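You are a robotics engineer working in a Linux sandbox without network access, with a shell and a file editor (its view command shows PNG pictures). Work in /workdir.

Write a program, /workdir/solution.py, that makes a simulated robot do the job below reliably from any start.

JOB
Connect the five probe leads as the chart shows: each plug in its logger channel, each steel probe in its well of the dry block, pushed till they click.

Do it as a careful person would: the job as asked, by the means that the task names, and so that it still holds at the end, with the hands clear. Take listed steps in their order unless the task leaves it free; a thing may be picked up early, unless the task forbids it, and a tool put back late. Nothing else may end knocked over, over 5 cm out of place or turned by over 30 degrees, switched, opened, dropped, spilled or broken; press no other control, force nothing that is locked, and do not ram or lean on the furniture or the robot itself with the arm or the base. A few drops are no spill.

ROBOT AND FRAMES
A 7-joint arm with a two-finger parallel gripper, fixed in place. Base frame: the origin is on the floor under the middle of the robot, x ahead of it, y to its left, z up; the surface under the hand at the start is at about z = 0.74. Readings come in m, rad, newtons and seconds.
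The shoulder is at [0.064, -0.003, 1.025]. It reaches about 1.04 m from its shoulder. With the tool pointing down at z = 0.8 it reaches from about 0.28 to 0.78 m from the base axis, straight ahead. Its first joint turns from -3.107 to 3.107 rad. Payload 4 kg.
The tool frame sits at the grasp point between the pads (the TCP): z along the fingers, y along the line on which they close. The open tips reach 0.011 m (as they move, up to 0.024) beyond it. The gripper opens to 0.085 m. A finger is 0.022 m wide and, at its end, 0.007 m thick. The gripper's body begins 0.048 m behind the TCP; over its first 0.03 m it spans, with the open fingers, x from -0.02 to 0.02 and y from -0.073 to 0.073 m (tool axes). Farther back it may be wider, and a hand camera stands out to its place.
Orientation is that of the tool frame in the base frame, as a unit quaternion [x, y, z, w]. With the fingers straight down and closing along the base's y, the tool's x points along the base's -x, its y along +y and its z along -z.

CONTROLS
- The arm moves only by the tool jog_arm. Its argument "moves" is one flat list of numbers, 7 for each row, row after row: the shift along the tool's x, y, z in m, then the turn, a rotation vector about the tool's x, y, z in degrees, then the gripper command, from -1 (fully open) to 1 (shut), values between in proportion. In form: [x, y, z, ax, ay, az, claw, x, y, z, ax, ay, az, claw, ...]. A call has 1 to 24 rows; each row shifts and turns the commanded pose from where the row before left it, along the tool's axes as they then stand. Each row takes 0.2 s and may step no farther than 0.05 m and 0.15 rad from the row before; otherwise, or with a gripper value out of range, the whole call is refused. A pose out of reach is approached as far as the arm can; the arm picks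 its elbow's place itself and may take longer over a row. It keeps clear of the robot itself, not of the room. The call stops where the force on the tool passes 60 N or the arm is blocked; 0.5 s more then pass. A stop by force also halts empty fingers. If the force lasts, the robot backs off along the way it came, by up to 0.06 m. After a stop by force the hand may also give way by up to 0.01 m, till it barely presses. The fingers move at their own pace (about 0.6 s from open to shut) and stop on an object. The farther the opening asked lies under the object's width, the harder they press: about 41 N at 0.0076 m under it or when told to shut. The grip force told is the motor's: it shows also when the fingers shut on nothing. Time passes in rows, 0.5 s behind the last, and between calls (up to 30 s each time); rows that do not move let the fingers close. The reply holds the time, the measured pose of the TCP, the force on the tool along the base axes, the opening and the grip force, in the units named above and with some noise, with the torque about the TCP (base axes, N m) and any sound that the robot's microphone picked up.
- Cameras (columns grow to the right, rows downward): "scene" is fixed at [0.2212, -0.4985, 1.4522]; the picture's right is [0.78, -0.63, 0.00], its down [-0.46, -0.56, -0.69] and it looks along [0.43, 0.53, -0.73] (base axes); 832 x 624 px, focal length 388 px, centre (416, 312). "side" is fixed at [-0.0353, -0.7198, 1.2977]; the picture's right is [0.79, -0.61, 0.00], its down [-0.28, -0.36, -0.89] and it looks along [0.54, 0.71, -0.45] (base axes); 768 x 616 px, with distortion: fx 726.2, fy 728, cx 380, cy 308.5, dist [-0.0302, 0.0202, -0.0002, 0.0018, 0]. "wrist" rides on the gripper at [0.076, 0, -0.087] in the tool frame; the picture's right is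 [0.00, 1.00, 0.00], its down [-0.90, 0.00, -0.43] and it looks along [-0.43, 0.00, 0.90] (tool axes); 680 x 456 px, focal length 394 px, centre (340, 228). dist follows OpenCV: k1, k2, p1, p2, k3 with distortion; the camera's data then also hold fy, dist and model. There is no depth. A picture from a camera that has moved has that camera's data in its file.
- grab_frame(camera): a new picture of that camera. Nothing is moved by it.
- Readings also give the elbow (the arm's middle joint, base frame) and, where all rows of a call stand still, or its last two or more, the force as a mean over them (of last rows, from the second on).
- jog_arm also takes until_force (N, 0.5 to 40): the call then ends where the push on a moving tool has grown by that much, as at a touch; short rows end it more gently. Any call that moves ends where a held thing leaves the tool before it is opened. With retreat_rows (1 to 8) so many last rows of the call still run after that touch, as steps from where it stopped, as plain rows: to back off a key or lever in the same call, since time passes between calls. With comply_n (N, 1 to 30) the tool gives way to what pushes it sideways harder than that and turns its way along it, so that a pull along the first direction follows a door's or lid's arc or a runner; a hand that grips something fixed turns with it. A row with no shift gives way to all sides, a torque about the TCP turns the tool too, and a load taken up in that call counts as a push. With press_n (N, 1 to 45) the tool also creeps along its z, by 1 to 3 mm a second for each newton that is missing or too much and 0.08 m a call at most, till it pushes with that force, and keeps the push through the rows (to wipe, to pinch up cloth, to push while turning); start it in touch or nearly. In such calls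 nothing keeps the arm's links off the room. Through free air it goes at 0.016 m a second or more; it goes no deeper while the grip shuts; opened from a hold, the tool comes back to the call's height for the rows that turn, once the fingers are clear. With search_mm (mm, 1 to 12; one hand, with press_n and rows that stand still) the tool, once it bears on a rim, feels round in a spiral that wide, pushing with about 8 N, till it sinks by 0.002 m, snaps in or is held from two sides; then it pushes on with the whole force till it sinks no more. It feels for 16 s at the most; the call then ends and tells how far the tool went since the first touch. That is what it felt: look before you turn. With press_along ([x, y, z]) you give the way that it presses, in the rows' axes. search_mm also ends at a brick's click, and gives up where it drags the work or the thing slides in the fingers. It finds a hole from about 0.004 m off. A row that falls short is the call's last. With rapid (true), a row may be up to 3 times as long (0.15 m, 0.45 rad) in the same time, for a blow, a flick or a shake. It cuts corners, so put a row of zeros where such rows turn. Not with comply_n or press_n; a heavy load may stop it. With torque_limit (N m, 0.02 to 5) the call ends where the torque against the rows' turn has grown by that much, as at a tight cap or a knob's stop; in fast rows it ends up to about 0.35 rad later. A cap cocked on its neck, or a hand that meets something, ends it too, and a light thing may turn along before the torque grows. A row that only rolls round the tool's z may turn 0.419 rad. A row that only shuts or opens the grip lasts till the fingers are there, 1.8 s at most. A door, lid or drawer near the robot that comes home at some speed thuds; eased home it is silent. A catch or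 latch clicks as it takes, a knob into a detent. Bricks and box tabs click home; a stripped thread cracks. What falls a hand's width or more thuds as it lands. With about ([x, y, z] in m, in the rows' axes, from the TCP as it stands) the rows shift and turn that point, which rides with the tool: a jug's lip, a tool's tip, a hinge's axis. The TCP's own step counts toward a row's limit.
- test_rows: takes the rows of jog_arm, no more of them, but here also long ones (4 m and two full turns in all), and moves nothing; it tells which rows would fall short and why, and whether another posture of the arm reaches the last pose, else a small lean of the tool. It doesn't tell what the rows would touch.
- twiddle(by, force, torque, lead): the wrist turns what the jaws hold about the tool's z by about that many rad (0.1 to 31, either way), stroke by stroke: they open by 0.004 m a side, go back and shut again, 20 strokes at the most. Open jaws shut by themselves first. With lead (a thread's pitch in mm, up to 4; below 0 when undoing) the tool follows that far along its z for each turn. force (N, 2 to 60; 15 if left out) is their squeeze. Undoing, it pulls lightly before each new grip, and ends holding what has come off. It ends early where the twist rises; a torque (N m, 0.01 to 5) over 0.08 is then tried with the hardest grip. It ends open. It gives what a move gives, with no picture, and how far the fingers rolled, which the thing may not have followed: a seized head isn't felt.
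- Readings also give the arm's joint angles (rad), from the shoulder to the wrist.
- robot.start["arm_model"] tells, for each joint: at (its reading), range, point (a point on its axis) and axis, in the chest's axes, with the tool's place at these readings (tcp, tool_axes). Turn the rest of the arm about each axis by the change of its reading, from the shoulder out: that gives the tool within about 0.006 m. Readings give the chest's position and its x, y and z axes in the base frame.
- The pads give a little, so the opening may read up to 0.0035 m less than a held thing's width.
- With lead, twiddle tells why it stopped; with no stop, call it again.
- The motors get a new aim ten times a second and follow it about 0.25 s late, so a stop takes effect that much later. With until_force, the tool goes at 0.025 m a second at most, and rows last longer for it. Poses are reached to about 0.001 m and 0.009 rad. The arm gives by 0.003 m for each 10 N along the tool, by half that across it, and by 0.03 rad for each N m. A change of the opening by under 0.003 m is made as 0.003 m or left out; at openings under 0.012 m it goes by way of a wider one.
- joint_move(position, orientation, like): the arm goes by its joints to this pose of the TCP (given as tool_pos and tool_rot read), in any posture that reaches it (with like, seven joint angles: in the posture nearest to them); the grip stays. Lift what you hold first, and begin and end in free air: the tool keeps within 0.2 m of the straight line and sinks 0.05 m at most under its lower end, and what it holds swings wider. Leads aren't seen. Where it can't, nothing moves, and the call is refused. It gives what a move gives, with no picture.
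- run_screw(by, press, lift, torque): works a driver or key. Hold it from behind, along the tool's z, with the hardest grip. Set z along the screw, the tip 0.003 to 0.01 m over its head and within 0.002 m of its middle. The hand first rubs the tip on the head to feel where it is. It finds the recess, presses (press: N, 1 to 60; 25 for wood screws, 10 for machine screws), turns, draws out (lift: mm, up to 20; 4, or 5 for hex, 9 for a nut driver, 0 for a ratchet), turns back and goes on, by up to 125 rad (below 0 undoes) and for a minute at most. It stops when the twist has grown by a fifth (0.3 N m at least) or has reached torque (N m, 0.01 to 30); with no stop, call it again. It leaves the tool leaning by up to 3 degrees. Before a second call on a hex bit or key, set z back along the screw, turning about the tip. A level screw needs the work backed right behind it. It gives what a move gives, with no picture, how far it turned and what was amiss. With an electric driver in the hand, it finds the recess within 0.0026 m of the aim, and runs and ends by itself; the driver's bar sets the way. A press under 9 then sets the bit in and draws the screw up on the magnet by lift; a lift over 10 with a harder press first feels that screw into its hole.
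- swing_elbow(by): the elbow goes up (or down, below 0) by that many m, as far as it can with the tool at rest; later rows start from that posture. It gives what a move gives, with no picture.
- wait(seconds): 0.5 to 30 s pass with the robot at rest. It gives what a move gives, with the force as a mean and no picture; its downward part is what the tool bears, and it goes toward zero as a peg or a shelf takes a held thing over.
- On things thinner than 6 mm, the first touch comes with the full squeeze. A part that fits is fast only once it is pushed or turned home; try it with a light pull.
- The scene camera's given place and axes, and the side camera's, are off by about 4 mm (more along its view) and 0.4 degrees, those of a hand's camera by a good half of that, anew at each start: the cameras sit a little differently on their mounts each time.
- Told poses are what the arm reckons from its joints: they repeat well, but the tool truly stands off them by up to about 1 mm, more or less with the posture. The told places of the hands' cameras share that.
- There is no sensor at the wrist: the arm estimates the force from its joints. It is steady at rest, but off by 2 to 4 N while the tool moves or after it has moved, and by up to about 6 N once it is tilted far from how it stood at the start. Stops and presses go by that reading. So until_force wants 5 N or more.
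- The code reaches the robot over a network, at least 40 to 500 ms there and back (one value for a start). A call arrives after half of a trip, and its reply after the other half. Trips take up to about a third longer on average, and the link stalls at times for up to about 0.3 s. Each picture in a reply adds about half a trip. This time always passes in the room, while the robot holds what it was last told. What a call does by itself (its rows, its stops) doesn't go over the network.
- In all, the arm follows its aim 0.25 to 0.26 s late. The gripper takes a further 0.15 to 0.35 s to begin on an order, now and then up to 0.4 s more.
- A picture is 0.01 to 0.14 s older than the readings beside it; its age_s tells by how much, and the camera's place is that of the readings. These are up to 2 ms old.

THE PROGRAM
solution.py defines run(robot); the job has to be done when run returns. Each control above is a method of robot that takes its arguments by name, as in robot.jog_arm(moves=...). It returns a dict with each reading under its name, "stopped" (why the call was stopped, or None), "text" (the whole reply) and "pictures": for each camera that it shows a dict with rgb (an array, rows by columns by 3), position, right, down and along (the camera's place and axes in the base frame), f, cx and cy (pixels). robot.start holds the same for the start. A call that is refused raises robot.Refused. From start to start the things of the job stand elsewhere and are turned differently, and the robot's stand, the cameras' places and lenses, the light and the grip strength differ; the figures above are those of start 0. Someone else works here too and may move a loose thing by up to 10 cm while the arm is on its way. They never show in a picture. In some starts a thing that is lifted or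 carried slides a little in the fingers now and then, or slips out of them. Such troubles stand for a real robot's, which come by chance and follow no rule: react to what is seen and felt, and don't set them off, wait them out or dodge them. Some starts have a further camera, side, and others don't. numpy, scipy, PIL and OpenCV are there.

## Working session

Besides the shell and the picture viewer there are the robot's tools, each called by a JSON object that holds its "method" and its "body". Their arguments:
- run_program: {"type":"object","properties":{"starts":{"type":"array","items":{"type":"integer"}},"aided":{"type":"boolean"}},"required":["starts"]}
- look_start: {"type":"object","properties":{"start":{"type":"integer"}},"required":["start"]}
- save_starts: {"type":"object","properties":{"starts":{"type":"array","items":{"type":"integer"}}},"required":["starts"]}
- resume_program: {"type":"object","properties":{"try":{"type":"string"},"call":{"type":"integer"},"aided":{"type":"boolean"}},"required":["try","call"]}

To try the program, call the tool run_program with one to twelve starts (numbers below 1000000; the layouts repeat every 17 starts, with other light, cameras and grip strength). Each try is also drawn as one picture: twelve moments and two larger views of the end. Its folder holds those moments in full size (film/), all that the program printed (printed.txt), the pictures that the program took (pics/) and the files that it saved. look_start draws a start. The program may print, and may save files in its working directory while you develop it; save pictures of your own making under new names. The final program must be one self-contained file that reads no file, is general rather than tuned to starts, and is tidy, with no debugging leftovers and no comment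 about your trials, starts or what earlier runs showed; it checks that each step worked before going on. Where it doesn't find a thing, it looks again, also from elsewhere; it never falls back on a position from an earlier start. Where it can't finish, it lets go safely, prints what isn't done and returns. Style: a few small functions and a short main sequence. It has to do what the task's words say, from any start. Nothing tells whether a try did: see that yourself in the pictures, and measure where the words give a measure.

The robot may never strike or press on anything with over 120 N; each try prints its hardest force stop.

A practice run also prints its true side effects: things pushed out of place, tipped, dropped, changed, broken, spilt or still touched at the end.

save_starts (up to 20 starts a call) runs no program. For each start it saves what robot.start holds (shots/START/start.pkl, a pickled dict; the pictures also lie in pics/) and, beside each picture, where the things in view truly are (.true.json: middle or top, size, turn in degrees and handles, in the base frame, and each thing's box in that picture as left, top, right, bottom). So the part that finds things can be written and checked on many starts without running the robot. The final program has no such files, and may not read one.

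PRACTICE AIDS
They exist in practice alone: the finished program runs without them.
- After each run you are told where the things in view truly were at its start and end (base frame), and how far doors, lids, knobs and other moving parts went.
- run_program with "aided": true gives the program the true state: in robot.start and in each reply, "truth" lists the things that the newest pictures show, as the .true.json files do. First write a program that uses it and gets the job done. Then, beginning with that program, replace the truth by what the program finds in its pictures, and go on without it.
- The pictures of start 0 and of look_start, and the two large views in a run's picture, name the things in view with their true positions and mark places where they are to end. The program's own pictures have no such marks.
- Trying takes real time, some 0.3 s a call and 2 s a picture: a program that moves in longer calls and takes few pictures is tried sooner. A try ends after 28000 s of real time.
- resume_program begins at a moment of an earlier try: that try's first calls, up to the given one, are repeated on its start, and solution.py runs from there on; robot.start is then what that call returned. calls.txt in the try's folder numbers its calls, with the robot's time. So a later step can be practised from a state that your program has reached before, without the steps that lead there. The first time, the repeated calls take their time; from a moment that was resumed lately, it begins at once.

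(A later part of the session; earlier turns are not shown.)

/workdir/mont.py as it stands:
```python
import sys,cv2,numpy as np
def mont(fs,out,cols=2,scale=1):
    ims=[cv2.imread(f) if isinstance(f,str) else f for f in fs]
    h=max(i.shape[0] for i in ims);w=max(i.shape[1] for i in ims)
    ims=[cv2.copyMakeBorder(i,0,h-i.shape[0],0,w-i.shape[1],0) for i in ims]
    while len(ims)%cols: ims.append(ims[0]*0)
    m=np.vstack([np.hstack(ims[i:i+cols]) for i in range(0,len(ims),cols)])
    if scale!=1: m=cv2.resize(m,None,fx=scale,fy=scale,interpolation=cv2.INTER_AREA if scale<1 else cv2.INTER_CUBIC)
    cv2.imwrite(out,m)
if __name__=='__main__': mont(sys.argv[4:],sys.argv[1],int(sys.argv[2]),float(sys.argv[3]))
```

```bash
cd /workdir && cat src/g_bench.py src/g_hold.py src/h_grasp.py
```

```text
# ---------------------------------------------------------------- looking over the bench

class Bench:
    """What has been found on the table, and which ends are seated so far."""

    def __init__(self):
        self.lens = Lens(np.zeros(6), np.ones(3))
        self.boxes, self.chart, self.wiring, self.edge = {}, None, {}, None
        self.seated, self.views, self.misses = set(), [], []

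    @property
    def facing(self):
        return yaw_of(sum(heading(box.yaw) for box in self.boxes.values()))

    def at(self, left, behind, z=TABLE):
        """A place reckoned from the middle between the two rows of sockets."""
        middle = np.mean([box.middle for box in self.boxes.values()], axis=0)
        return at_height(middle + np.multiply.outer(left, left_of(self.facing)) + np.multiply.outer(behind, heading(self.facing)), z)

    def socket(self, colour, kind):
        return self.boxes[kind].socket(self.wiring[colour, kind])

    def solids(self):
        return [thing.corners() for thing in (*self.boxes.values(), self.chart)]

    def clearance(self, points):
        return np.min([thing.distance(points) for thing in (*self.boxes.values(), self.chart)], axis=0)

    def inside_edge(self, points):
        place, yaw = self.edge
        return (points - place) @ heading(yaw)

    def aside(self, points):
        return np.abs((points - self.at(0, 0)) @ left_of(self.facing))

    def on_table(self, points):
        return (np.abs(self.inside_edge(points) - 0.28) < 0.3) & (self.aside(points) < 0.65)


def look_at(arm, bench, point, height, yaw=None):
    """A view from that height with the point in the part of the picture above the fingers."""
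    yaw = arm.eased(arm.azimuth(point) if yaw is None else yaw, point)
    place = point + heading(yaw) * (CAMERA_PLACE[0] - 0.25 * (height - CAMERA_PLACE[2] - point[2]))
    arm.travel(Pose(arm.polar(max(flat_distance(place, arm.shoulder), 0.28), arm.azimuth(place), height), yaw))
    return arm.view(bench.lens)


def find_box(arm, views, takes):
    """The box that the views show best, or None."""
    places = [at_height(view.on_level(view.centre - [0, 70], TABLE + BOX_HEIGHT[takes]), SOCKET_Z) for view in views]
    likeness, box = max((find_top(view, Box(takes, place, arm.azimuth(place)), 0.25, 1.2) for view, place in zip(views, places)),
                        key=lambda found: found[0])
    return box if likeness > 0.5 else None


def check_box(arm, bench, takes):
    """Notes where a box stands now; returns a near view of it."""
    for height, left in ((0.25, 0), (0.27, 0.04), (0.4, 0), (0.25, 0), (0.27, -0.04), (0.45, 0.1), (0.25, 0)):
        before = bench.boxes[takes]
        view = look_at(arm, bench, before.middle + left * left_of(before.yaw), TABLE + height, before.yaw)
        likeness, box = find_top(view, before, 0.13, 0.6)
        if likeness > 0.5:
            bench.boxes[takes] = box
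            if height < 0.3 and flat_distance(box.middle, before.middle) < 0.02:
                return view
    raise Mishap(f"the box for the {takes}s was lost from sight")


def face_views(arm, bench, box):
    """Views of a box's sockets from in front, at two heights."""
    views = []
    for ahead, height in ((0.07, 0.26), (0.05, 0.16)):
        place = at_height(box.middle - ahead * heading(box.yaw), TABLE + height)
        (arm.fly if views else arm.travel)(Pose(place, arm.eased(box.yaw, place), 0.1))
        views.append(arm.view(bench.lens))
    return views


def find_boxes(arm, bench):
    """Finds both boxes, and from their sockets how the camera sits on its mount."""
    views = []
    for radius, first in ((0.38, 1.1), (0.55, 1.1), (0.3, 0.75), (0.47, 1.45)):
        views += [look_at(arm, bench, arm.polar(radius, first - turn, TABLE), TABLE + 0.38) for turn in (0, 0.7, 1.4)]
        bench.boxes = {takes: bench.boxes.get(takes) or find_box(arm, views[-3:], takes) for takes in OTHER}
        if all(bench.boxes.values()):
            break
    else:
        raise Mishap("the logger and the dry block were not both found")
    bench.lens.table_colour = table_colour(views)
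    for takes in ("probe", "plug"):
        views += [check_box(arm, bench, takes), *face_views(arm, bench, bench.boxes[takes])]
    boxes = list(bench.boxes.values())
    for reach in (0.007, 0.003):
        boxes, bench.lens = adjust(boxes, [sightings(views, box, reach) for box in boxes], views, bench.lens)
        views = [view.use(bench.lens) for view in views]
    bench.boxes = {box.takes: box for box in boxes}


def study_chart(arm, bench):
    for left, behind, height in ((0, 0.04, 0.38), (0.07, 0.02, 0.38), (-0.07, 0.02, 0.38), (0, 0, 0.33),
                                 (0.14, 0, 0.38), (-0.14, 0, 0.38), (0, -0.06, 0.42), (0, 0.08, 0.42)):
        yaw = min(bench.facing, arm.azimuth(bench.at(left, behind)) - 0.1)
        place = bench.at(left, behind, TABLE + height) + (bench.facing - yaw) * 0.25 * left_of(yaw)
        arm.travel(arm.wound(Pose(place, yaw, 0.62)))
        found = read_chart(arm.view(bench.lens))
        if found:
            bench.chart, bench.wiring = found
            return
    raise Mishap("the chart could not be read")


def top_view(bench, views, image_of, points):
    """The mean, over the views that show each point, of what image_of makes of them; NaN where none does."""
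    weights = [view.warp(np.float32(view.clear_of(bench.solids())), points)
               / np.linalg.norm(points - view.place, axis=-1) ** 4 for view in views]
    total = sum(weights)
    return sum(w * view.warp(image_of(view), points) for w, view in zip(weights, views)) / np.where(total, total, np.nan)


def find_front_edge(bench):
    """The line in front of the boxes where the table's colour ends: a place on it and the way inward."""
    best = (-np.inf, None)
    for yaw in bench.facing + np.radians(np.arange(-20, 21, 2)):
        points = grid(bench.at(0, -0.2), left_of(yaw), heading(yaw), 0.45, 0.15, 0.005)
        likeness = top_view(bench, bench.views, View.table_likeness, points)
        steps = np.nansum(likeness[4:] - likeness[:-4], axis=1)
        best = max(best, (steps.max(), (points[steps.argmax() + 3, 90], yaw)), key=lambda found: found[0])
    return best[1]


def survey(arm, bench, wider=False):
    """Takes new views of the table beside and in front of the boxes."""
    stations = [(0.36, 0.1), (0.33, -0.08), (0, -0.1), (-0.33, -0.08), (-0.36, 0.1)]
    if wider:
        stations = [(0.4, 0.25), (0.5, 0.05), (0.2, 0.1), (0.15, -0.12), (-0.15, -0.12), (-0.2, 0.1), (-0.5, 0.05), (-0.4, 0.25)]
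    if (arm.pose.place - bench.at(0, 0)) @ left_of(bench.facing) < 0:
        stations.reverse()
    arm.open_to(0.085)
    bench.views = bench.views * wider + [look_at(arm, bench, bench.at(*station), CLEAR_HEIGHT) for station in stations]
    bench.edge = bench.edge or find_front_edge(bench)


def loose_ends(bench, colour, views):
    """The ends of that lead that lie on the table, the clearest first."""
    groups = []
    found = [end for view in views for end in find_ends(view, colour, view.clear_of(bench.solids()))]
    for end in sorted(found, key=lambda e: -e.quality):
        group = next((g for g in groups if flat_distance(g[0].middle, end.middle) < 0.013), None)
        if group:
            group.append(end)
        elif bench.on_table(end.middle) and bench.clearance(end.middle) > 0:
            groups.append([end])
    return sorted((replace(g[0], quality=sum(e.quality for e in g)) for g in groups), key=lambda e: -e.quality)
# ---------------------------------------------------------------- an end in the fingers

@dataclass
class Hold:
    """An end in the fingers: the front of its barrel in the tool frame, and the tool's tilt at which it lies level."""
    colour: str
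    kind: str
    front: np.ndarray
    tilt: float

    def pose_for(self, tip, yaw, tilt, roll=0.0):
        """The tool's pose that puts the pin's tip at that place."""
        pose = Pose(np.zeros(3), yaw, tilt, roll)
        return replace(pose, place=tip - pose.from_tool(self.point(PIN_LENGTH[self.kind], 0)))

    def point(self, ahead, out, turn=0.0):
        """In the tool frame: ahead of the barrel's front, and out from its axis at that turn from the top."""
        forward, left, up = Pose(np.zeros(3), 0, self.tilt).axes
        ahead, out, turn = (np.asarray(x)[..., None] for x in (ahead, out, turn))
        return self.front + ahead * forward + out * (np.cos(turn) * up + np.sin(turn) * left)


def long_pin_edges(view, hold):
    """How clearly two edges, a pin's width apart, show where only a probe's pin reaches."""
    points = view.from_tool(hold.point(np.arange(0.015, 0.031, 0.0005)[:, None], np.arange(-13, 14) * PIN_RADIUS / 10, np.pi / 2))
    light = view.warp(np.log(view.rgb + 60), points)
    edges = np.linalg.norm(np.median(light[:, 4:] - light[:, :-4], axis=0), axis=1)
    return np.sqrt(edges[:4].max() * edges[-4:].max())


def unrolled(view, hold, image, aheads, radius):
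    """The image along the top of the held end: a row for each of aheads."""
    return view.warp(image, view.from_tool(hold.point(aheads[:, None], radius, np.linspace(-0.85, 0.85, 15))))


def measure_hold(view, hold):
    """The hold as the picture shows it, from the two edges of the black boot and the front of the barrel."""
    step = 0.00025
    aheads = np.arange(-0.012, 0.012, step)
    light = np.log(view.rgb.max(axis=2) + 10)
    rear, neck = (np.gradient(blur(unrolled(view, hold, light, aheads + ahead, radius), 1.2).mean(axis=1))
                  for ahead, radius in RIMS[:2])
    boot = np.argmax(cv2.dilate(neck, np.ones((13, 1))).ravel() - rear)
    near = np.abs(np.arange(len(aheads)) - boot) <= 7
    tint = view.grey if hold.colour == "white" else view.mask(hold.colour) * np.ptp(view.rgb, axis=2)
    fall, change = (np.gradient(blur(unrolled(view, hold, image, aheads + RIMS[2][0], RIMS[2][1]), 1.2), axis=0)
                    for image in (tint, view.rgb))
    nose = np.abs(np.arange(len(aheads)) - np.median(fall, axis=1).argmin()) <= 5
    edges = [peak(-rear * near), peak(neck * near), peak(np.median(np.linalg.norm(change, axis=2), axis=1) * nose)]
    rims = np.array(RIMS).T
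    rows = view.project(view.from_tool(hold.point(rims[0] + aheads[0] + np.array(edges) * step, rims[1])))[:, 1]

    def changed(x):
        turned = replace(hold, tilt=hold.tilt + x[2])
        return replace(turned, front=hold.front + hold.point(-GRIP_BEHIND, 0) - turned.point(-GRIP_BEHIND, 0) + [x[0], 0, x[1]])

    def misses(x):
        return np.r_[(view.project(view.from_tool(changed(x).point(*rims)))[:, 1] - rows) / 0.5, x / [0.002, 0.001, 0.1]]

    return changed(least_squares(misses, np.zeros(3), x_scale=0.001).x)
# ---------------------------------------------------------------- taking hold

@dataclass
class Grasp:
    """A way to take an end. It is direct if the end, held so, can go into its socket."""
    end: End
    pose: Pose
    direct: bool
    cost: float


def grip_pose(end, behind, turn, tilt, roll):
    """The fingers astride the barrel with their tips just above the table, and how far along them the barrel lies."""
    pose = Pose(np.zeros(3), end.yaw + turn, tilt, roll)
    point = end.middle - heading(end.yaw) * (behind - BARREL_LENGTH / 2)
    depth = (BARREL_RADIUS - 0.001 + pose.from_tool(hand_points(GRIP_OPENING))[:, 2].min()) / pose.axes[2, 2]
    return replace(pose, place=point - depth * pose.axes[:, 2]), depth


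def crowding(bench, views, end):
    """For each place to grip at, counted back from the barrel's front: how much of the fingers' room cables take up."""
    points = end.patch(0.019, 0.03)
    others, own = (np.nan_to_num(top_view(bench, views, image_of, points))
                   for image_of in (lambda view: view.clutter(end.colour), lambda view: view.mask(end.colour)))
    aside = np.abs(np.arange(-19, 20))
    taken = np.maximum(others, own * (aside > 12))[:, aside > 8].mean(axis=1)
    return {behind / 1000: taken[33 - behind:58 - behind].mean() for behind in (20, 25, 11, 4, 31)}


def plan_grasp(arm, bench, views, end):
    """The best way to take the end, or None. Places where a grasp has failed count against it."""
    hand, found = hand_points(GRIP_OPENING), []
    for (behind, crowded), turn, tilt, roll in product(crowding(bench, views, end).items(), (0, np.pi),
                                                       (GRIP_TILT, 0.25, 0.36, 0.48, 0, -0.15, -0.3, -0.45),
                                                       (0, 0.08, -0.08, 0.16, -0.16, 0.25, -0.25)):
        pose, depth = grip_pose(end, behind, turn, tilt, roll)
        if depth < 0.026 and arm.reaches(pose) and flat_distance(pose.place, arm.shoulder) > 0.18:
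            room = bench.clearance(pose.from_tool(hand)).min()
            direct = turn == 0 and tilt >= GRIP_TILT and depth < 0.0225 and GRIP_BEHIND <= behind < 0.03
            missed = sum(2 + 4 * (gap < 0.006) for gap in (flat_distance(pose.place, miss) for miss in bench.misses) if gap < 0.03)
            cost = (3 * (not direct) + 300 * abs(depth - 0.0195) + 100 * max(0.01 - room, 0) + 100 * abs(behind - GRIP_BEHIND)
                    + 80 * crowded + missed)
            found += [Grasp(end, pose, direct, cost)] * int(room > 0.003)
    best = min(found, key=lambda grasp: grasp.cost, default=None)
    return best and replace(best, pose=arm.wound(best.pose, arm.azimuth(best.pose.place) - np.pi))


def covering(bench, views, colour):
    """How clearly another lead lies across this one: its colour shows in a gap of this one's."""
    shifts = [np.int32(np.round(gap * heading(turn)[:2])) for turn in np.arange(8) * np.pi / 8 for gap in (4, 7, 10)]
    count = 0
    for view in views:
        own, other = view.mask(colour) * view.clear_of(bench.solids()), np.maximum(view.clutter(colour) - view.mask(colour), 0)
        between = np.max([np.minimum(np.roll(own, s, (0, 1)), np.roll(own, -s, (0, 1))) for s in shifts], axis=0)
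        count += bench.on_table(view.on_level(np.argwhere(between * other > 0.25)[:, ::-1], TABLE)).sum()
    return count


def look_closely(arm, bench, grasp):
    """The grasp planned anew from a view of the end from just above."""
    for _ in range(3):
        arm.travel(grasp.pose.shifted(0.11 * UP))
        view = arm.view(bench.lens)
        ends = find_ends(view, grasp.end.colour, view.clear_of(bench.solids()))
        end = min(ends, key=lambda e: flat_distance(e.middle, grasp.end.middle), default=None)
        anew = end and flat_distance(end.middle, grasp.end.middle) < 0.03 and plan_grasp(arm, bench, [view], end)
        if not anew:
            break
        if heading(anew.pose.yaw) @ heading(grasp.pose.yaw) > 0.95 and flat_distance(anew.pose.place, grasp.pose.place) < 0.02:
            return replace(anew, pose=replace(anew.pose, yaw=nearest_turn(anew.pose.yaw, grasp.pose.yaw)))
        grasp = anew
    bench.misses.append(grasp.pose.place)
    raise Mishap(f"an end of the {grasp.end.colour} lead cannot be taken where it was seen")


def check_held(arm):
    if abs(arm.opening - 2 * BARREL_RADIUS) > 0.002:
        raise Mishap("the fingers do not hold a barrel")


def take(arm, bench, grasp):
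    """Closes the fingers on the end where it lies; returns the grasp as it was made."""
    arm.open_to(GRIP_OPENING)
    grasp = look_closely(arm, bench, grasp)
    goal = grasp.pose
    bench.misses.append(goal.place)
    if arm.go(goal.shifted(0.016 * UP), step=0.01, until_force=9):
        arm.settle(goal.shifted(0.016 * UP))
        arm.go(goal, step=0.004, until_force=7)
    if arm.pose.place[2] > goal.place[2] + 0.003:
        raise Mishap(f"the fingers met something above the {grasp.end.colour} lead")
    arm.open_to(0)
    check_held(arm)
    bench.misses.pop()
    return replace(grasp, pose=arm.pose)


def lift(arm, bench, grasp):
    """Lifts the end and tells, unless the lead's other end is seated already, whether it is the plug or the probe."""
    end, taken = grasp.end, grasp.pose
    front = (end.middle + heading(end.yaw) * BARREL_LENGTH / 2 - taken.place) @ taken.axes * [1, 0, 1]
    kinds = [kind for kind in OTHER if (end.colour, kind) not in bench.seated]
    hold, edges = Hold(end.colour, kinds[0], front, taken.tilt), []
    arm.fly(taken.shifted(0.02 * UP), step=0.007)
    if len(kinds) == 1 or not grasp.direct:
        return hold
    for height in (0.03, 0.06, 0.1):
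        arm.fly(taken.shifted(height * UP), step=0.015)
        edges.append(long_pin_edges(arm.view(bench.lens), hold))
    return replace(hold, kind="probe" if np.median(edges) > 0.065 else "plug")
```

```bash
cd /workdir && cat src/b_view.py src/d_ends.py dbg.py build.py lg.sh pm.py endm.py; ls runs exp
```

```text
# ---------------------------------------------------------------- pictures

@dataclass
class Lens:
    """What is learnt about the hand camera: its shift and turn on the mount, and the colour of the table in it."""
    mount: np.ndarray
    table_colour: np.ndarray


class View:
    """A picture of the hand camera, with the tool's pose."""
    HUES = {"red": (30, 18), "yellow": (76, 14), "green": (168, 25), "blue": (256, 11)}

    def __init__(self, picture, lens, opening):
        self.rgb = picture["rgb"].astype(np.float32)
        self.grey = self.rgb.mean(axis=2)
        self.f, self.centre = picture["f"], np.array([picture["cx"], picture["cy"]]) - 0.5
        told = np.array([picture["right"], picture["down"], picture["along"]])
        self.tool_axes = Rotation.from_matrix(told.T @ CAMERA_AXES).as_matrix()
        self.tool_place = picture["position"] - self.tool_axes @ CAMERA_PLACE
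        self.opening = opening
        self.use(lens)
        self.clear_of_fingers = cv2.erode(self.clear_of([]), np.ones((7, 7)))

    def use(self, lens):
        self.lens, self.masks = lens, {}
        self.place = self.from_tool(CAMERA_PLACE + lens.mount[:3])
        self.axes = Rotation.from_rotvec(lens.mount[3:]).as_matrix() @ CAMERA_AXES @ self.tool_axes.T
        return self

    def from_tool(self, points):
        return self.tool_place + points @ self.tool_axes.T

    def project(self, points):
        q = (points - self.place) @ self.axes.T
        return q[..., :2] / np.maximum(q[..., 2:], 1e-3) * self.f + self.centre

    def ray(self, uv):
        xy = (np.asarray(uv, float) - self.centre) / self.f
        return np.concatenate([xy, np.ones_like(xy[..., :1])], axis=-1) @ self.axes

    def on_level(self, uv, z):
        ray = self.ray(uv)
        return self.place + ray * (z - self.place[2]) / np.minimum(ray[..., 2:], -1e-3)

    def pixels_per_metre(self, point):
        return self.f / ((point - self.place) @ self.axes[2])

    def contains(self, uv, margin=0):
        return np.all((uv >= margin) & (uv <= np.array(self.grey.shape[::-1]) - 1 - margin), axis=-1)

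    def warp(self, image, points):
        """The image's values at a grid of points in the room; zero outside the picture."""
        uv = self.project(points).astype(np.float32)
        return cv2.remap(image, uv[..., 0], uv[..., 1], cv2.INTER_LINEAR)

    def clear_of(self, solids):
        """1 where the picture shows neither the fingers nor one of the solids (each given by its corners)."""
        clear = np.ones(self.grey.shape, np.uint8)
        for corners in [*self.from_tool(hand_parts(self.opening)[:8].reshape(-1, 8, 3)), *solids]:
            ahead = np.linspace(corners[:, None], corners, 12).reshape(-1, 3)
            ahead = ahead[(ahead - self.place) @ self.axes[2] > 0.01]
            if len(ahead):
                cv2.fillConvexPoly(clear, cv2.convexHull(np.int32(self.project(ahead))), 0)
        return cv2.erode(clear, np.ones((7, 7)))

    def hue_and_saturation(self):
        if "hue" not in self.masks:
            r, g, b = np.moveaxis(blur(self.rgb, 0.7) / self.lens.table_colour.astype(np.float32), 2, 0)
            u, v = r - g, (r + g - 2 * b) / 3 ** 0.5
            self.masks["hue"] = np.degrees(np.arctan2(v, u)), np.hypot(u, v) / (r + g + b + 0.15)
        return self.masks["hue"]

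    def mask(self, colour):
        """How much each pixel shows that colour, from 0 to 1. White is what stands out narrow, bright and pale."""
        if colour not in self.masks:
            hue, saturation = self.hue_and_saturation()
            if colour == "white":
                size = int(0.026 * self.f / (self.place[2] - TABLE)) * 2 + 1
                ground = np.float32(cv2.medianBlur(np.uint8(self.grey), size))
                bright = ramp(blur(self.grey, 0.7), 1.05 * ground + 5, np.minimum(1.4 * ground, 215 + ground / 6) + 7)
                self.masks[colour] = bright * ramp(saturation, 0.14, 0.09)
            else:
                middle, width = self.HUES[colour]
                off = np.abs((hue - middle + 180) % 360 - 180)
                self.masks[colour] = ramp(saturation, 0.06, 0.22) * ramp(off, width + 5, width - 5)
        return self.masks[colour]

    def clutter(self, colour):
        """How much each pixel shows a lead of another colour."""
        return np.max([self.mask(other) for other in COLOURS if other != colour], axis=0)

    def table_likeness(self):
        if "table" not in self.masks:
            ratios = blur(self.rgb, 1.5) / self.lens.table_colour.astype(np.float32)
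            self.masks["table"] = ramp(self.hue_and_saturation()[1], 0.09, 0.04) * ramp(ratios.mean(axis=2), 0.45, 0.75)
        return self.masks["table"]


def table_colour(views):
    """The typical colour of the greyish, well lit pixels."""
    rgb = np.vstack([blur(v.rgb, 2)[:270:4, ::4].reshape(-1, 3) for v in views])
    grey = rgb.mean(axis=1)
    return np.median(rgb[(grey > 75) & (grey < 190) & (np.ptp(rgb, axis=1) < 0.35 * grey)], axis=0)


def grid(origin, across, along, half_across, half_along, step):
    """Points in rows and columns round origin; columns run across."""
    a, b = (np.arange(-round(h / step), round(h / step) + 1) * step for h in (half_across, half_along))
    return origin + a[None, :, None] * across + b[:, None, None] * along
# ---------------------------------------------------------------- the ends of the leads

@dataclass
class End:
    """A plug or probe: the middle of its barrel and the way that its pin points."""
    colour: str
    middle: np.ndarray
    yaw: float
    quality: float = 0.0

    def patch(self, half_across, half_along, step=0.001, ahead=0.0):
        return grid(self.middle + ahead * heading(self.yaw), left_of(self.yaw), heading(self.yaw), half_across, half_along, step)


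def outline_contrast(view, mask, middle, yaw):
    """By how much the mask is stronger just inside a barrel's outline than just outside."""
    axis, ray = heading(yaw), unit(middle - view.place)
    side, forward = unit(np.cross(axis, ray)), unit(axis - (axis @ ray) * ray)
    bulge = np.cross(side, axis) * -np.sign(axis @ ray)
    flank = np.linspace(-0.011, 0.011, 5)[:, None] * axis + BARREL_RADIUS * side
    face = BARREL_LENGTH / 2 * axis + 0.0055 * (np.outer([-0.8, -0.6, 0.6, 0.8], side) + np.outer([0.6, 0.8, 0.8, 0.6], bulge))
    outward = 0.002 * np.repeat([side, forward], [5, 4], axis=0)
    inside, outside = (sample(mask, view.project(middle + np.multiply.outer([1, -1], np.vstack([flank, face]) + sign * outward)))
                       for sign in (-1, 1))
    return np.mean(inside - outside)


def tail_evidence(view, end):
    """How well the dark boot, and then a thin line of the lead's colour, show behind the barrel."""
    boot = end.patch(0.008, 0.004, ahead=-BARREL_LENGTH / 2 - 0.005)
    light = cv2.blur(view.warp(view.rgb, boot).max(axis=2), (3, 3))
    darkness = 1 - light[:, 7:10].min() / (light[:, [0, -1]].mean(axis=0).max() + 1)
    cable = view.warp(view.mask(end.colour), end.patch(0.007, 0.003, ahead=-BARREL_LENGTH / 2 - 0.016))
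    return darkness + 0.5 * np.mean(cable[:, 3:12].max(axis=1) - cable[:, [0, -1]].min(axis=1))


def fit_end(view, mask, guess):
    """The end whose barrel the mask shows about there and at that height, or None."""
    z, scale = guess.middle[2], view.pixels_per_metre(guess.middle)
    (x, y, yaw), contrast = climb(lambda p: outline_contrast(view, mask, at_height(p, z), p[2]),
                                  [*guess.middle[:2], guess.yaw], [0.002, 0.002, 0.1])
    ends = [End(guess.colour, np.array([x, y, z]), yaw + turn) for turn in (0, np.pi)]
    tails = [tail_evidence(view, end) for end in ends]
    if contrast < np.interp(scale, [800, 1600], [0.4, 0.48]) or max(tails) < 0.5:
        return None
    return replace(ends[np.argmax(tails)], quality=contrast * (0.2 + np.ptp(tails)) * scale)


def barrel_mask(view, colour):
    """The colour's mask, carried on under other cables."""
    size = int(0.004 * view.f / (view.place[2] - TABLE)) * 2 + 3
    closed = cv2.morphologyEx(view.mask(colour), cv2.MORPH_CLOSE, cv2.getStructuringElement(cv2.MORPH_ELLIPSE, (size, size)))
    return np.maximum(view.mask(colour), closed * cv2.dilate(view.clutter(colour), np.ones((5, 5))))


def find_ends(view, colour, clear, z=TABLE + BARREL_RADIUS):
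    """The ends of that colour which lie with their middles at height z, in the clear part of the picture."""
    mask = barrel_mask(view, colour)
    thickness = cv2.distanceTransform(np.uint8(mask > 0.4) * clear, cv2.DIST_L2, 5)
    seeds = view.on_level(np.argwhere(thickness > 2)[:, ::-1], z)
    radii = thickness[thickness > 2] / view.pixels_per_metre(seeds)
    patches = cv2.connectedComponents(np.uint8(thickness > 2))[1][thickness > 2]
    fitting = (radii > 0.0036) & ~np.isin(patches, patches[radii > 0.016]) & (np.linalg.norm(seeds - view.place, axis=1) < 0.72)
    seeds = seeds[fitting][np.argsort(np.abs(radii[fitting] - BARREL_RADIUS))]
    mask, guesses, found = blur(mask, 1.2), [], []
    while len(seeds) and len(guesses) < 60:
        middle = seeds[flat_distance(seeds, seeds[0]) < 0.011].mean(axis=0)
        seeds = seeds[flat_distance(seeds, seeds[0]) > 0.011]
        contrast, yaw = max((outline_contrast(view, mask, middle, yaw), yaw) for yaw in np.arange(12) * np.pi / 12)
        guesses.append(End(colour, middle, yaw, contrast))
    for guess in sorted(guesses, key=lambda guess: -guess.quality)[:8]:
        end = fit_end(view, mask, guess) if guess.quality > 0.2 else None
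        if end and all(flat_distance(end.middle, other.middle) > 0.012 for other in found):
            found += [end] * int(view.warp(clear, end.patch(0.005, 0.02, 0.005)).all())
    return found
np.set_printoptions(precision=4,suppress=True,linewidth=220)
import pickle,time as _time,traceback,base64
STD=('time','tool_pos','tool_rot','wrist_force','moment','opening','finger_force','joint angles','elbow',"joints allow a turn about the tool's z of",'chest position','chest axes','mean force')
LOG=open('log.txt','w'); G={'calls':0,'pics':0,'depth':0,'t':0,'truth':{},'verbose':None}; VIEWS=[]
def log(*a):
    print(f"{G['calls']:4d} {G['t']:6.1f} "+' '*G['depth']+' '.join(str(x) for x in a),file=LOG,flush=True)
class Spy:
    def __init__(s,r): s.r=r; s.start=r.start; s.Refused=r.Refused
    def __getattr__(s,n):
        f=getattr(s.r,n)
        def g(**k):
            r=f(**k); G['calls']+=1; G['t']=r.get('time',G['t'])
            for t in r.get('truth') or []: G['truth'][t['name']]=t
            if n=='grab_frame': G['pics']+=1
            else:
                extra=[x[:150] for x in r['text'].split('\n') if x.split(':')[0] not in STD]
                if G['verbose'] is not None:
                    S=G['verbose']; A=np.array([heading(S.yaw),left_of(S.yaw),UP])
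                    log('.',(A@(np.array(r['tool_pos'])-S.place)*1000).round(1),'F',(A@r['wrist_force']).round(1),'M',(A@r['moment']).round(2),'op',r['opening'],{a:b for a,b in k.items() if a not in('moves','press_along')},extra)
                elif extra: log('.',n,r['tool_pos'],r['wrist_force'],extra)
                q=r['joint angles']
                if abs(q[2])>0.8 and abs(q[2]-G.get('q3',0))>0.3: log('. SWIVEL',q,r['tool_pos'])
                G['q3']=q[2]
            return r
        return g
def short(x):
    if isinstance(x,Pose): return f"P({x.place} y{x.yaw:.2f} t{x.tilt:.2f} r{x.roll:.2f})"
    if isinstance(x,End): return f"E({x.colour} {x.middle[:2]} y{x.yaw:.2f} q{x.quality:.0f})"
    if isinstance(x,Grasp): return f"G({short(x.end)} {short(x.pose)} direct={x.direct} c{x.cost:.2f})"
    if isinstance(x,Hold): return f"H({x.colour} {x.kind} {x.front} t{x.tilt:.3f})"
    if isinstance(x,Box): return f"B({x.takes} {x.middle[:2]} {np.degrees(x.yaw):.2f})"
    if isinstance(x,(Arm,Bench,View)): return ''
    if isinstance(x,(list,tuple)): return '['+' '.join(short(y) for y in x)+']'
    if isinstance(x,np.ndarray) and x.size>12: return 'arr'
    if isinstance(x,float): return f'{x:.4f}'
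    return str(x)
def wrap(name,before=None,after=None,quiet=False):
    if name not in globals(): return
    f=globals()[name]
    def g(*a,**k):
        if not quiet: log(name,short(a)[:260])
        G['depth']+=1
        try:
            if before: before(*a,**k)
            r=f(*a,**k)
            if after: after(r,*a,**k)
        except Mishap as m:
            log('!!',name,m); raise
        finally:
            G['depth']-=1
            if name in('enter','push_home'): G['verbose']=None
        if name!='options' and r is not None and short(r).strip('[] '): log(name,'->',short(r)[:400])
        return r
    globals()[name]=g
_view=Arm.view
def view(self,lens):
    v=_view(self,lens); v.n=G['pics']; log('view',G['pics'],short(self.pose),'q3,7',self.reading['joint angles'][2],self.reading['joint angles'][6])
    VIEWS.append(dict(n=G['pics'],call=G['calls'],opening=self.opening,stack=[f.name for f in traceback.extract_stack() if f.name not in('g','view')][-4:],truth=dict(G['truth'])))
    pickle.dump(VIEWS,open('views.pkl','wb')); return v
Arm.view=view
def scene(arm,tag):
    if SCENES: arm.robot.grab_frame(camera='scene'); log('scene',G['pics'],tag)
def dump(arm,bench):
    st=dict(lens=bench.lens.__dict__,boxes={k:b.__dict__ for k,b in bench.boxes.items()},chart=bench.chart and bench.chart.__dict__,wiring=bench.wiring,edge=bench.edge,seated=bench.seated,misses=bench.misses,shoulder=arm.shoulder,claw=arm.claw,views=[v.n for v in bench.views])
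    pickle.dump(st,open(f"state_{G['calls']:04d}.pkl",'wb'))
def true_hold(P,colour):
    c=[(np.linalg.norm(np.array(t['centre'])-P.from_tool(np.array([-0.01,0,0.02]))),k,t) for k,t in G['truth'].items() if k in(colour+' plug',colour+' probe')]
    if not c or min(c,key=lambda x:x[0])[0]>0.04: return None
    _,k,t=min(c,key=lambda x:x[0]); pitch=np.radians(t.get('tilt',90)-90)
    front=np.array(t['centre'])+heading(P.yaw,pitch)*(0.015 if 'plug' in k else 0)
    dy=np.radians(t['yaw']-90)-P.yaw
    return Hold(*k.split(),(front-P.place)@P.axes,P.tilt-pitch),np.degrees((dy+np.pi/2)%np.pi-np.pi/2)
def cmp_hold(P,hold):
    t=true_hold(P,hold.colour)
    if t:
        T,dy=t; L=PIN_LENGTH[hold.kind]
        log('TRUE',T.kind,'WRONG KIND' if T.kind!=hold.kind else '','tip true-est',(Pose(np.zeros(3),0,hold.tilt).axes@(T.point(L,0)-hold.point(L,0))*1000).round(1),'pitch true %.1f est %.1f dyaw %.1f'%(np.degrees(P.tilt-T.tilt),np.degrees(P.tilt-hold.tilt),dy))
def set_verbose(arm,home,*a): G['verbose']=home
def after_pick(r,arm,bench,*a):
    G['bench']=bench
    if a[0].direct: cmp_hold(arm.pose,r)
def after_measure(r,view,hold): cmp_hold(Pose.of(view.tool_place,view.tool_axes,0),r)
def true_box(kind):
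    for k,t in G['truth'].items():
        if k==('logger' if kind=='plug' else 'dry block'): return t
def after_line(home,arm,bench,hold,socket):
    box=bench.boxes[hold.kind]; A=np.array([heading(box.yaw),left_of(box.yaw),UP])
    log('aim-model',(A@(socket-bench.socket(hold.colour,hold.kind))*1000).round(1),'hole-aim',G.get('hole') if G.get('hole') is None else (A@(G['hole']-socket)*1000).round(1))
_find_hole=find_hole
def find_hole(view,place,yaw,reach):
    px=_find_hole(view,place,yaw,reach); w=heading(yaw)
    G['hole']=None if px is None else view.place+view.ray(px)*((place-view.place)@w)/(view.ray(px)@w)
    return px
def after_check(r,arm,bench,takes):
    b=bench.boxes[takes]; o=G.setdefault('box0',{}).get(takes)
    if o and (flat_distance(b.middle,o.middle)>0.002 or abs(b.yaw-o.yaw)>0.01): log('box moved',takes,((b.middle-o.middle)*1000).round(1)[:2],np.degrees(b.yaw-o.yaw).round(2))
    G['box0'][takes]=b
def after_boxes(r,arm,bench):
    G['box0']=dict(bench.boxes); log(short(list(bench.boxes.values())),bench.lens)
def after_choose(r,arm,bench,*a):
    dump(arm,bench)
SCENES=True
for n in('find_box','study_chart','survey','look_closely','carry_hanging','carry_tethered','set_down','aim'): wrap(n)
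for n in('read_chart','find_front_edge','loose_ends','landing_spot'): wrap(n,quiet=True)
wrap('options',quiet=True,after=lambda r,a,b,v,c:log('OPT',c,[(round(float(x[0]),1),int(x[1].direct),int(x[1].end.quality)) for x in r]) )
wrap('find_boxes',after=after_boxes)
wrap('check_box',after=after_check)
wrap('seating_gap',quiet=True,after=lambda r,b,v,c,k:G.setdefault('gaps',{}).update({c[0]+k[1]:r and round(float(r)*1000,1)}))
wrap('choose',after=after_choose)
wrap('take'); wrap('lift',after=after_pick); wrap('long_pin_edges',quiet=True); wrap('press_again'); wrap('labels_agree',quiet=True)
wrap('measure_hold',quiet=True,after=after_measure); wrap('line_up',quiet=True,after=after_line)
wrap('seat',before=lambda arm,*a:scene(arm,'seat'))
wrap('enter',before=set_verbose); wrap('push_home',before=set_verbose)
wrap('connect')
_run=run
def run(robot):
    t0=_time.time()
    try: _run(Spy(robot))
    except Exception: log(traceback.format_exc()); print(traceback.format_exc()[-600:])
    print(*[f'{k}:{v}' for k,v in G.get('gaps',{}).items() if v is None or abs(v)>1.5],end=' '); print('calls',G['calls'],'pics',G['pics'],'t',G['t'],'real',round(_time.time()-t0),'cpu',round(_time.process_time()))
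import glob,sys
def source(): return '\n\n\n'.join(open(f).read().strip('\n') for f in sorted(glob.glob('/workdir/src/*.py')))+'\n'
if __name__=='__main__':
    s=source()
    for f in sys.argv[1:]: s+='\n\n'+open(f).read()
    open('/workdir/solution.py','w').write(s)
# lg.sh run from to : compact log
awk -v a=${2:-0} -v b=${3:-99999} '$1>=a && $1<=b' $1/log.txt | grep -v -E "loose_ends|survey \[|choose \[|connect \[|take \[|lift \[|measure_hold|labels_agree -> True|look_closely \[|seat \[|aim \[|check_box \[|seating_gap|push_home \[" | sed -E 's/ +/ /g; s/stopped in row ([0-9]+): the force on the tool changed.*/UNTIL row \1/' | cut -c1-${W:-170}
import sys,glob,cv2
from mont import mont
# pm.py run cols scale n1 n2 ... : montage of the n-th grabbed pictures
D=sys.argv[1]; fs=sorted(f for f in glob.glob(D+'/pics/*.png') if not f.split('/')[-1].startswith('000_'))
ims=[]
for n in sys.argv[4:]:
    im=cv2.imread(fs[int(n)-1]); 
    if im.shape[0]!=456: im=cv2.resize(im,None,fx=456/im.shape[0],fy=456/im.shape[0],interpolation=cv2.INTER_AREA)
    cv2.putText(im,n,(5,25),0,0.8,(0,255,255),2); ims.append(im)
mont(ims,'v/a.png',int(sys.argv[2]),float(sys.argv[3]))
import sys,glob,cv2,pickle
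from mont import mont
ims=[]
for D in sys.argv[1:]:
    V=pickle.load(open(D+'/views.pkl','rb')); fs=sorted(f for f in glob.glob(D+'/pics/*.png') if '/000_' not in f)
    v=[v for v in V if 'inspect' in v['stack']][-1]
    im=cv2.imread(fs[v['n']-1])[:340]; cv2.putText(im,D.split('/')[-1],(5,25),0,0.8,(0,255,255),2); ims.append(im)
mont(ims,'v/a.png',3,0.75)
exp:
e1.py
e2.py
e3.py
e4.py

runs:
002_start0
003_start15
004_start0
005_start0
006_start0
007_start0
008_start1
008_start2
008_start3
008_start4
008_start5
008_start6
009_start0
009_start10
009_start11
009_start12
009_start13
009_start14
009_start15
009_start16
009_start7
009_start8
009_start9
010_start4
011_start4
012_start4
013_start4
014_start4
015_start28
016_start4
017_start0
017_start1
017_start10
017_start13
017_start2
017_start3
017_start4
017_start5
017_start7
017_start8
018_start0
018_start1
018_start11
018_start12
018_start13
018_start14
018_start15
018_start16
018_start3
018_start6
018_start7
018_start9
019_start3
020_start3
021_start3
022_start6
```

View /workdir/start0/pics/000_scene.png

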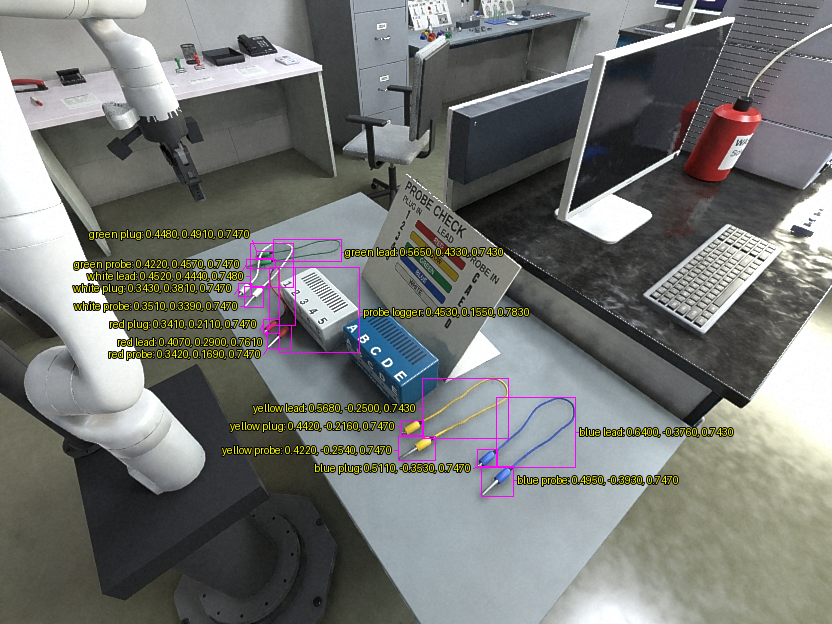

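```bash
cd /workdir && ls runs/018_start6 runs/018_start6/film | head -60; cat src/c_boxes.py | head -60; cat exp/e4.py; python3 endm.py runs/018_start{1,7,11,14,15,16} runs/017_start{2,4,5}
```

```text
runs/018_start6:
calls.txt
film
film.png
lens2.pkl
log.txt
pics
printed.txt
solution.py
state_0037.pkl
state_0079.pkl
state_0123.pkl
state_0163.pkl
state_0208.pkl
state_0249.pkl
state_0295.pkl
state_0389.pkl
state_0430.pkl
state_0445.pkl
state_0529.pkl
state_0573.pkl
state_0644.pkl
state_0684.pkl
state_0724.pkl
views.pkl

runs/018_start6/film:
00_0s.png
01_80s.png
02_125s.png
03_184s.png
04_264s.png
05_383s.png
06_498s.png
07_697s.png
08_817s.png
09_964s.png
10_1124s.png
11_1335s.png
# ---------------------------------------------------------------- the logger and the dry block

@dataclass
class Box:
    """The logger (takes plugs) or the dry block (takes probes): its middle socket and the way that pins go in."""
    takes: str
    middle: np.ndarray
    yaw: float

    def socket(self, index):
        return self.middle + np.multiply.outer(2 - np.asarray(index), left_of(self.yaw)) * SOCKET_PITCH

    def moved(self, change):
        return Box(self.takes, self.middle + [change[0], change[1], 0], self.yaw + change[2])

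    def corners(self, margin=0.0):
        return np.array([at_height(self.middle + heading(self.yaw) * a + left_of(self.yaw) * b, z)
                         for a in (-margin, BOX_DEPTH + margin)
                         for b in (-BOX_WIDTH / 2 - margin, BOX_WIDTH / 2 + margin)
                         for z in (TABLE, TABLE + BOX_HEIGHT[self.takes] + margin)])

    def distance(self, points):
        offset = points - self.middle
        gaps = np.stack([np.abs(offset @ heading(self.yaw) - BOX_DEPTH / 2) - BOX_DEPTH / 2,
                         np.abs(offset @ left_of(self.yaw)) - BOX_WIDTH / 2,
                         points[..., 2] - TABLE - BOX_HEIGHT[self.takes]], axis=-1)
        return np.linalg.norm(np.maximum(gaps, 0), axis=-1) + np.minimum(gaps.max(axis=-1), 0)


def glyph(character):
    """The character in narrow bold print, 22 mm high, at two pixels a millimetre."""
    canvas = np.zeros((200, 200), np.uint8)
    cv2.putText(canvas, character, (40, 150), cv2.FONT_HERSHEY_SIMPLEX, 5, 1, 1)
    x, y, width, height = cv2.boundingRect(canvas)
    strokes = cv2.resize(np.float32(canvas[y:y + height, x:x + width]), (round(16 * width / 70), 38), interpolation=cv2.INTER_AREA)
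    margin = 36 - strokes.shape[1]
    strokes = np.pad(np.float32(strokes > 0), ((7, 7), (margin // 2, margin - margin // 2)))
    return blur(cv2.dilate(strokes, cv2.getStructuringElement(cv2.MORPH_ELLIPSE, (7, 7))), 1.5)


def fine_detail(image):
    detail = blur(image, 1) - blur(image, 3)
    return detail / np.sqrt(blur(detail ** 2, 6) + 9)


@cache
def printed_top(takes):
    """The vent slots and the sockets' labels on a box's top, at a pixel a millimetre, the front edge below."""
    across, behind = np.meshgrid(np.arange(-95, 96), np.arange(94, 3, -1))
    slots = ramp(np.abs(across % 9.85 - 4.925), 2.65, 1.65) * (np.abs(across) < 78) * ramp(np.abs(behind - 69.3), 19.5, 18.5)
    half_width, ink = (10, -1) if takes == "plug" else (13, 1)
    labels = np.zeros((91, 191))
    for index, label in enumerate(LABELS[takes]):
        column = 15 + 40 * index
        labels[67:89, column - half_width:column + half_width + 1] = cv2.resize(glyph(label), (2 * half_width + 1, 22))
    return fine_detail(np.float32(100 * (ink * labels - slots)))


def seen_print(view, points):
    return fine_detail(view.warp(view.rgb, points)[..., 2]) * view.warp(view.clear_of_fingers, points)
def main(arm,bench):
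    check_box(arm,bench,'probe'); box=bench.boxes['probe']; way=heading(box.yaw); socket=box.socket(1)
    def look():
        arm.travel(arm.wound(Pose(at_height(socket-0.05*way,TABLE+0.17),box.yaw,0.1))); arm.view(bench.lens)
    look()
    for opening,low in ((0.0,0.02),(0.0,0.003)):
        arm.open_to(opening)
        pose=arm.wound(Pose(np.zeros(3),box.yaw,0.2)); pts=pose.from_tool(hand_points(opening))
        pose=pose.shifted(at_height(socket-0.02*way,TABLE+low-pts[:,2].min()))
        log('room',bench.clearance(pose.from_tool(hand_points(opening))).min())
        arm.travel(pose.shifted(0.12*UP)); log(arm.go(pose,step=0.01,until_force=8)); arm.view(bench.lens)
        log(arm.go(pose.shifted(-0.08*way),step=0.01,until_force=8)); arm.view(bench.lens)
        arm.go(arm.pose.shifted(0.12*UP)); arm.open_to(0.085); look()Traceback (most recent call last):
  File "/workdir/endm.py", line 6, in <module>
    v=[v for v in V if 'inspect' in v['stack']][-1]
      ~~~~~~~~~~~~~~~~~~~~~~~~~~~~~~~~~~~~~~~~~^^^^
IndexError: list index out of range
```

```bash
cd /workdir && python3 endm.py runs/018_start{1,7,11,14,15,16}
```

```text
(no output)
```

View /workdir/v/a.png

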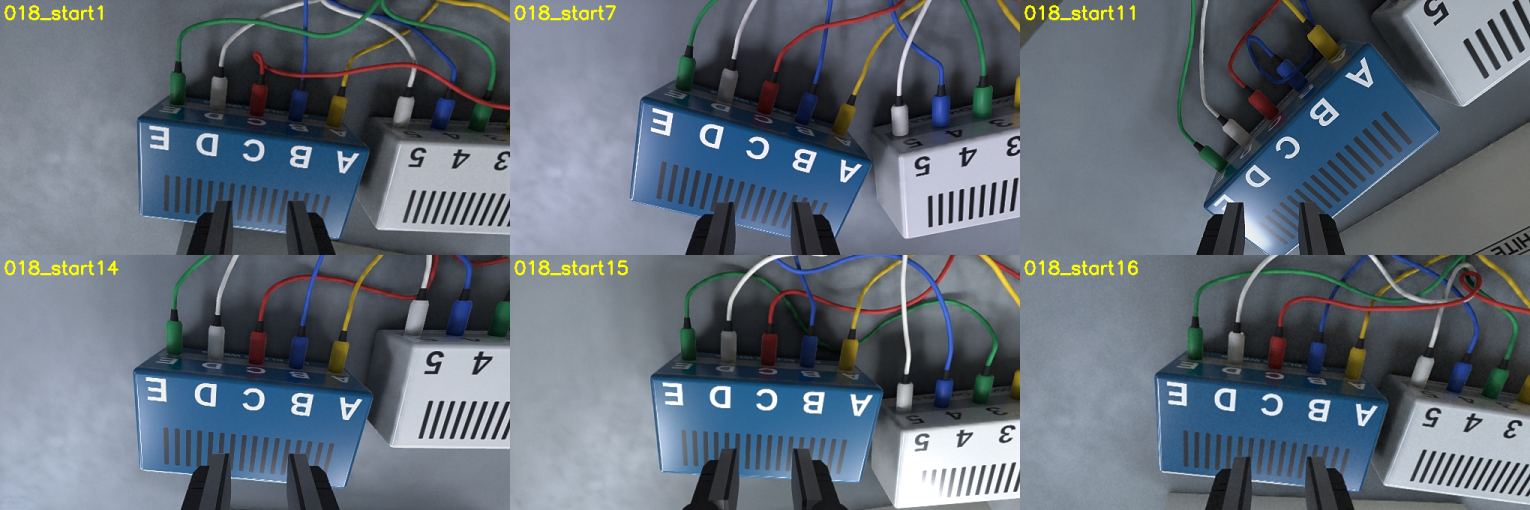

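```bash
cd /workdir && for r in 3 6; do echo == $r; grep -E "seat \[|scene|lift ->|!!" runs/018_start$r/log.txt | sed -E 's/ +/ /g' | cut -c1-110 | grep -v "seat \[" | head -48; done
```

```text
== 3
 53 97.6 lift -> H(red probe [-0.0196 0. 0.0224] t0.141)
 59 121.4 scene 21 seat
 91 169.8 lift -> H(red plug [-0.0204 0. 0.0233] t0.136)
 94 178.9 scene 27 seat
 138 240.8 lift -> H(green probe [-0.0199 -0. 0.0228] t0.148)
 144 262.6 scene 40 seat
 178 308.5 lift -> H(green plug [-0.0199 0. 0.0216] t0.140)
 181 318.9 scene 46 seat
 223 381.4 lift -> H(yellow plug [-0.0199 0. 0.0205] t0.007)
 246 421.4 lift -> H(yellow plug [-0.0199 -0. 0.0223] t0.141)
 253 447.0 scene 61 seat
 283 495.2 lift -> H(yellow probe [-0.0194 0. 0.0222] t0.148)
 286 502.1 scene 67 seat
 334 570.3 lift -> H(white probe [-0.02 -0. 0.0229] t0.141)
 341 597.5 scene 80 seat
 401 684.4 lift -> H(blue plug [ 0.0203 -0. 0.0171] t0.143)
 431 745.9 lift -> H(white plug [-0.0192 -0. 0.0221] t0.137)
 434 752.7 scene 106 seat
 479 811.6 lift -> H(blue probe [-0.0198 0. 0.0225] t0.137)
 485 833.6 scene 119 seat
 510 865.6 !! seat the blue probe did not click into its socket
 511 867.0 !! carry_tethered the arm was stopped on its way (stopped in row 4: the held thing left the tool; t
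 511 867.0 !! set_down the arm was stopped on its way (stopped in row 4: the held thing left the tool; the com
 511 867.0 !! connect the arm was stopped on its way (stopped in row 4: the held thing left the tool; the comm
 547 914.9 lift -> H(blue plug [-0.02 0. 0.022] t0.139)
 548 918.8 !! carry_hanging the arm was stopped on its way (stopped in row 15: the held thing left the tool; t
 548 918.8 !! connect the arm was stopped on its way (stopped in row 15: the held thing left the tool; the com
 574 964.8 lift -> H(blue plug [-0.0303 0. 0.0209] t0.006)
 609 1023.1 lift -> H(blue plug [-0.0204 0. 0.0228] t0.142)
 610 1025.9 !! carry_hanging the arm was stopped on its way (stopped in row 10: the held thing left the tool; 
 610 1025.9 !! connect the arm was stopped on its way (stopped in row 10: the held thing left the tool; the co
 642 1069.3 lift -> H(blue plug [-0.0193 0. 0.0216] t0.146)
 643 1072.9 !! carry_hanging the arm was stopped on its way (stopped in row 13: the held thing left the tool; 
 643 1072.9 !! connect the arm was stopped on its way (stopped in row 13: the held thing left the tool; the co
 674 1120.9 lift -> H(blue plug [-0.0037 0. 0.0197] t-0.006)
 706 1174.5 lift -> H(blue plug [-0.0196 0. 0.022 ] t0.141)
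 707 1177.7 !! carry_hanging the arm was stopped on its way (stopped in row 13: the held thing left the tool; 
 707 1177.7 !! connect the arm was stopped on its way (stopped in row 13: the held thing left the tool; the co
 739 1220.4 lift -> H(blue plug [-0.019 0. 0.0244] t0.142)
 740 1224.3 !! carry_hanging the arm was stopped on its way (stopped in row 15: the held thing left the tool; 
 740 1224.3 !! connect the arm was stopped on its way (stopped in row 15: the held thing left the tool; the co
 766 1265.0 lift -> H(blue plug [-0.0316 -0. 0.0198] t0.002)
 789 1301.3 lift -> H(blue plug [-0.0201 0. 0.022 ] t0.139)
 790 1304.4 !! carry_hanging the arm was stopped on its way (stopped in row 12: the held thing left the tool; 
 790 1304.4 !! connect the arm was stopped on its way (stopped in row 12: the held thing left the tool; the co
 824 1350.2 lift -> H(blue plug [-0.0184 0. 0.029 ] t0.365)
 825 1354.2 !! carry_hanging the arm was stopped on its way (stopped in row 16: the held thing left the tool; 
 825 1354.2 !! connect the arm was stopped on its way (stopped in row 16: the held thing left the tool; the co
== 6
 53 100.2 lift -> H(yellow probe [-0.0203 -0. 0.023 ] t0.136)
 60 125.2 scene 20 seat
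 91 176.4 lift -> H(yellow plug [-0.0205 -0. 0.022 ] t0.146)
 94 183.7 scene 26 seat
 138 252.8 lift -> H(green plug [-0.0197 0. 0.0227] t0.140)
 144 273.1 scene 39 seat
 174 317.9 lift -> H(green probe [-0.0199 -0. 0.0215] t0.135)
 177 325.9 scene 45 seat
 221 390.6 lift -> H(red plug [-0.02 -0. 0.0227] t0.140)
 228 415.6 scene 58 seat
 260 465.5 lift -> H(red probe [-0.0196 -0. 0.0218] t0.138)
 263 472.9 scene 64 seat
 310 541.1 lift -> H(white probe [-0.0197 0. 0.0223] t0.139)
 316 563.8 scene 77 seat
 393 679.1 !! look_closely an end of the white lead cannot be taken where it was seen
 393 679.1 !! take an end of the white lead cannot be taken where it was seen
 393 679.1 !! connect an end of the white lead cannot be taken where it was seen
 439 752.0 lift -> H(blue plug [ 0.0196 -0. 0.0162] t0.135)
 463 796.3 lift -> H(blue probe [-0.0205 0. 0.0227] t0.138)
 469 816.8 scene 117 seat
 490 845.7 !! seat the blue probe did not click into its socket
 493 858.0 !! connect the blue probe did not click into its socket
 546 942.5 lift -> H(blue plug [-0.02 0. 0.0222] t0.140)
 552 963.5 scene 139 seat
 581 1004.5 lift -> H(blue probe [-0.02 0. 0.0223] t0.142)
 583 1010.2 scene 145 seat
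 604 1038.6 !! seat the blue probe did not click into its socket
 605 1040.2 !! carry_tethered the arm was stopped on its way (stopped in row 4: the held thing left the tool; 
 605 1040.2 !! set_down the arm was stopped on its way (stopped in row 4: the held thing left the tool; the co
 605 1040.2 !! connect the arm was stopped on its way (stopped in row 4: the held thing left the tool; the com
 648 1107.3 !! look_closely an end of the white lead cannot be taken where it was seen
 648 1107.3 !! take an end of the white lead cannot be taken where it was seen
 648 1107.3 !! connect an end of the white lead cannot be taken where it was seen
 687 1169.0 !! look_closely an end of the white lead cannot be taken where it was seen
 687 1169.0 !! take an end of the white lead cannot be taken where it was seen
 687 1169.0 !! connect an end of the white lead cannot be taken where it was seen
 730 1247.4 !! look_closely an end of the white lead cannot be taken where it was seen
 730 1247.4 !! take an end of the white lead cannot be taken where it was seen
 730 1247.4 !! connect an end of the white lead cannot be taken where it was seen
 786 1332.1 !! choose no further end could be found and taken
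```

```bash
cd /workdir && python3 pm.py runs/018_start3 3 0.75 41 62 68 81 107 120 121 122 123 && cp v/a.png v/b.png && python3 pm.py runs/018_start6 3 0.75 40 59 65 78 118 119 146 147 148
```

```text
(no output)
```

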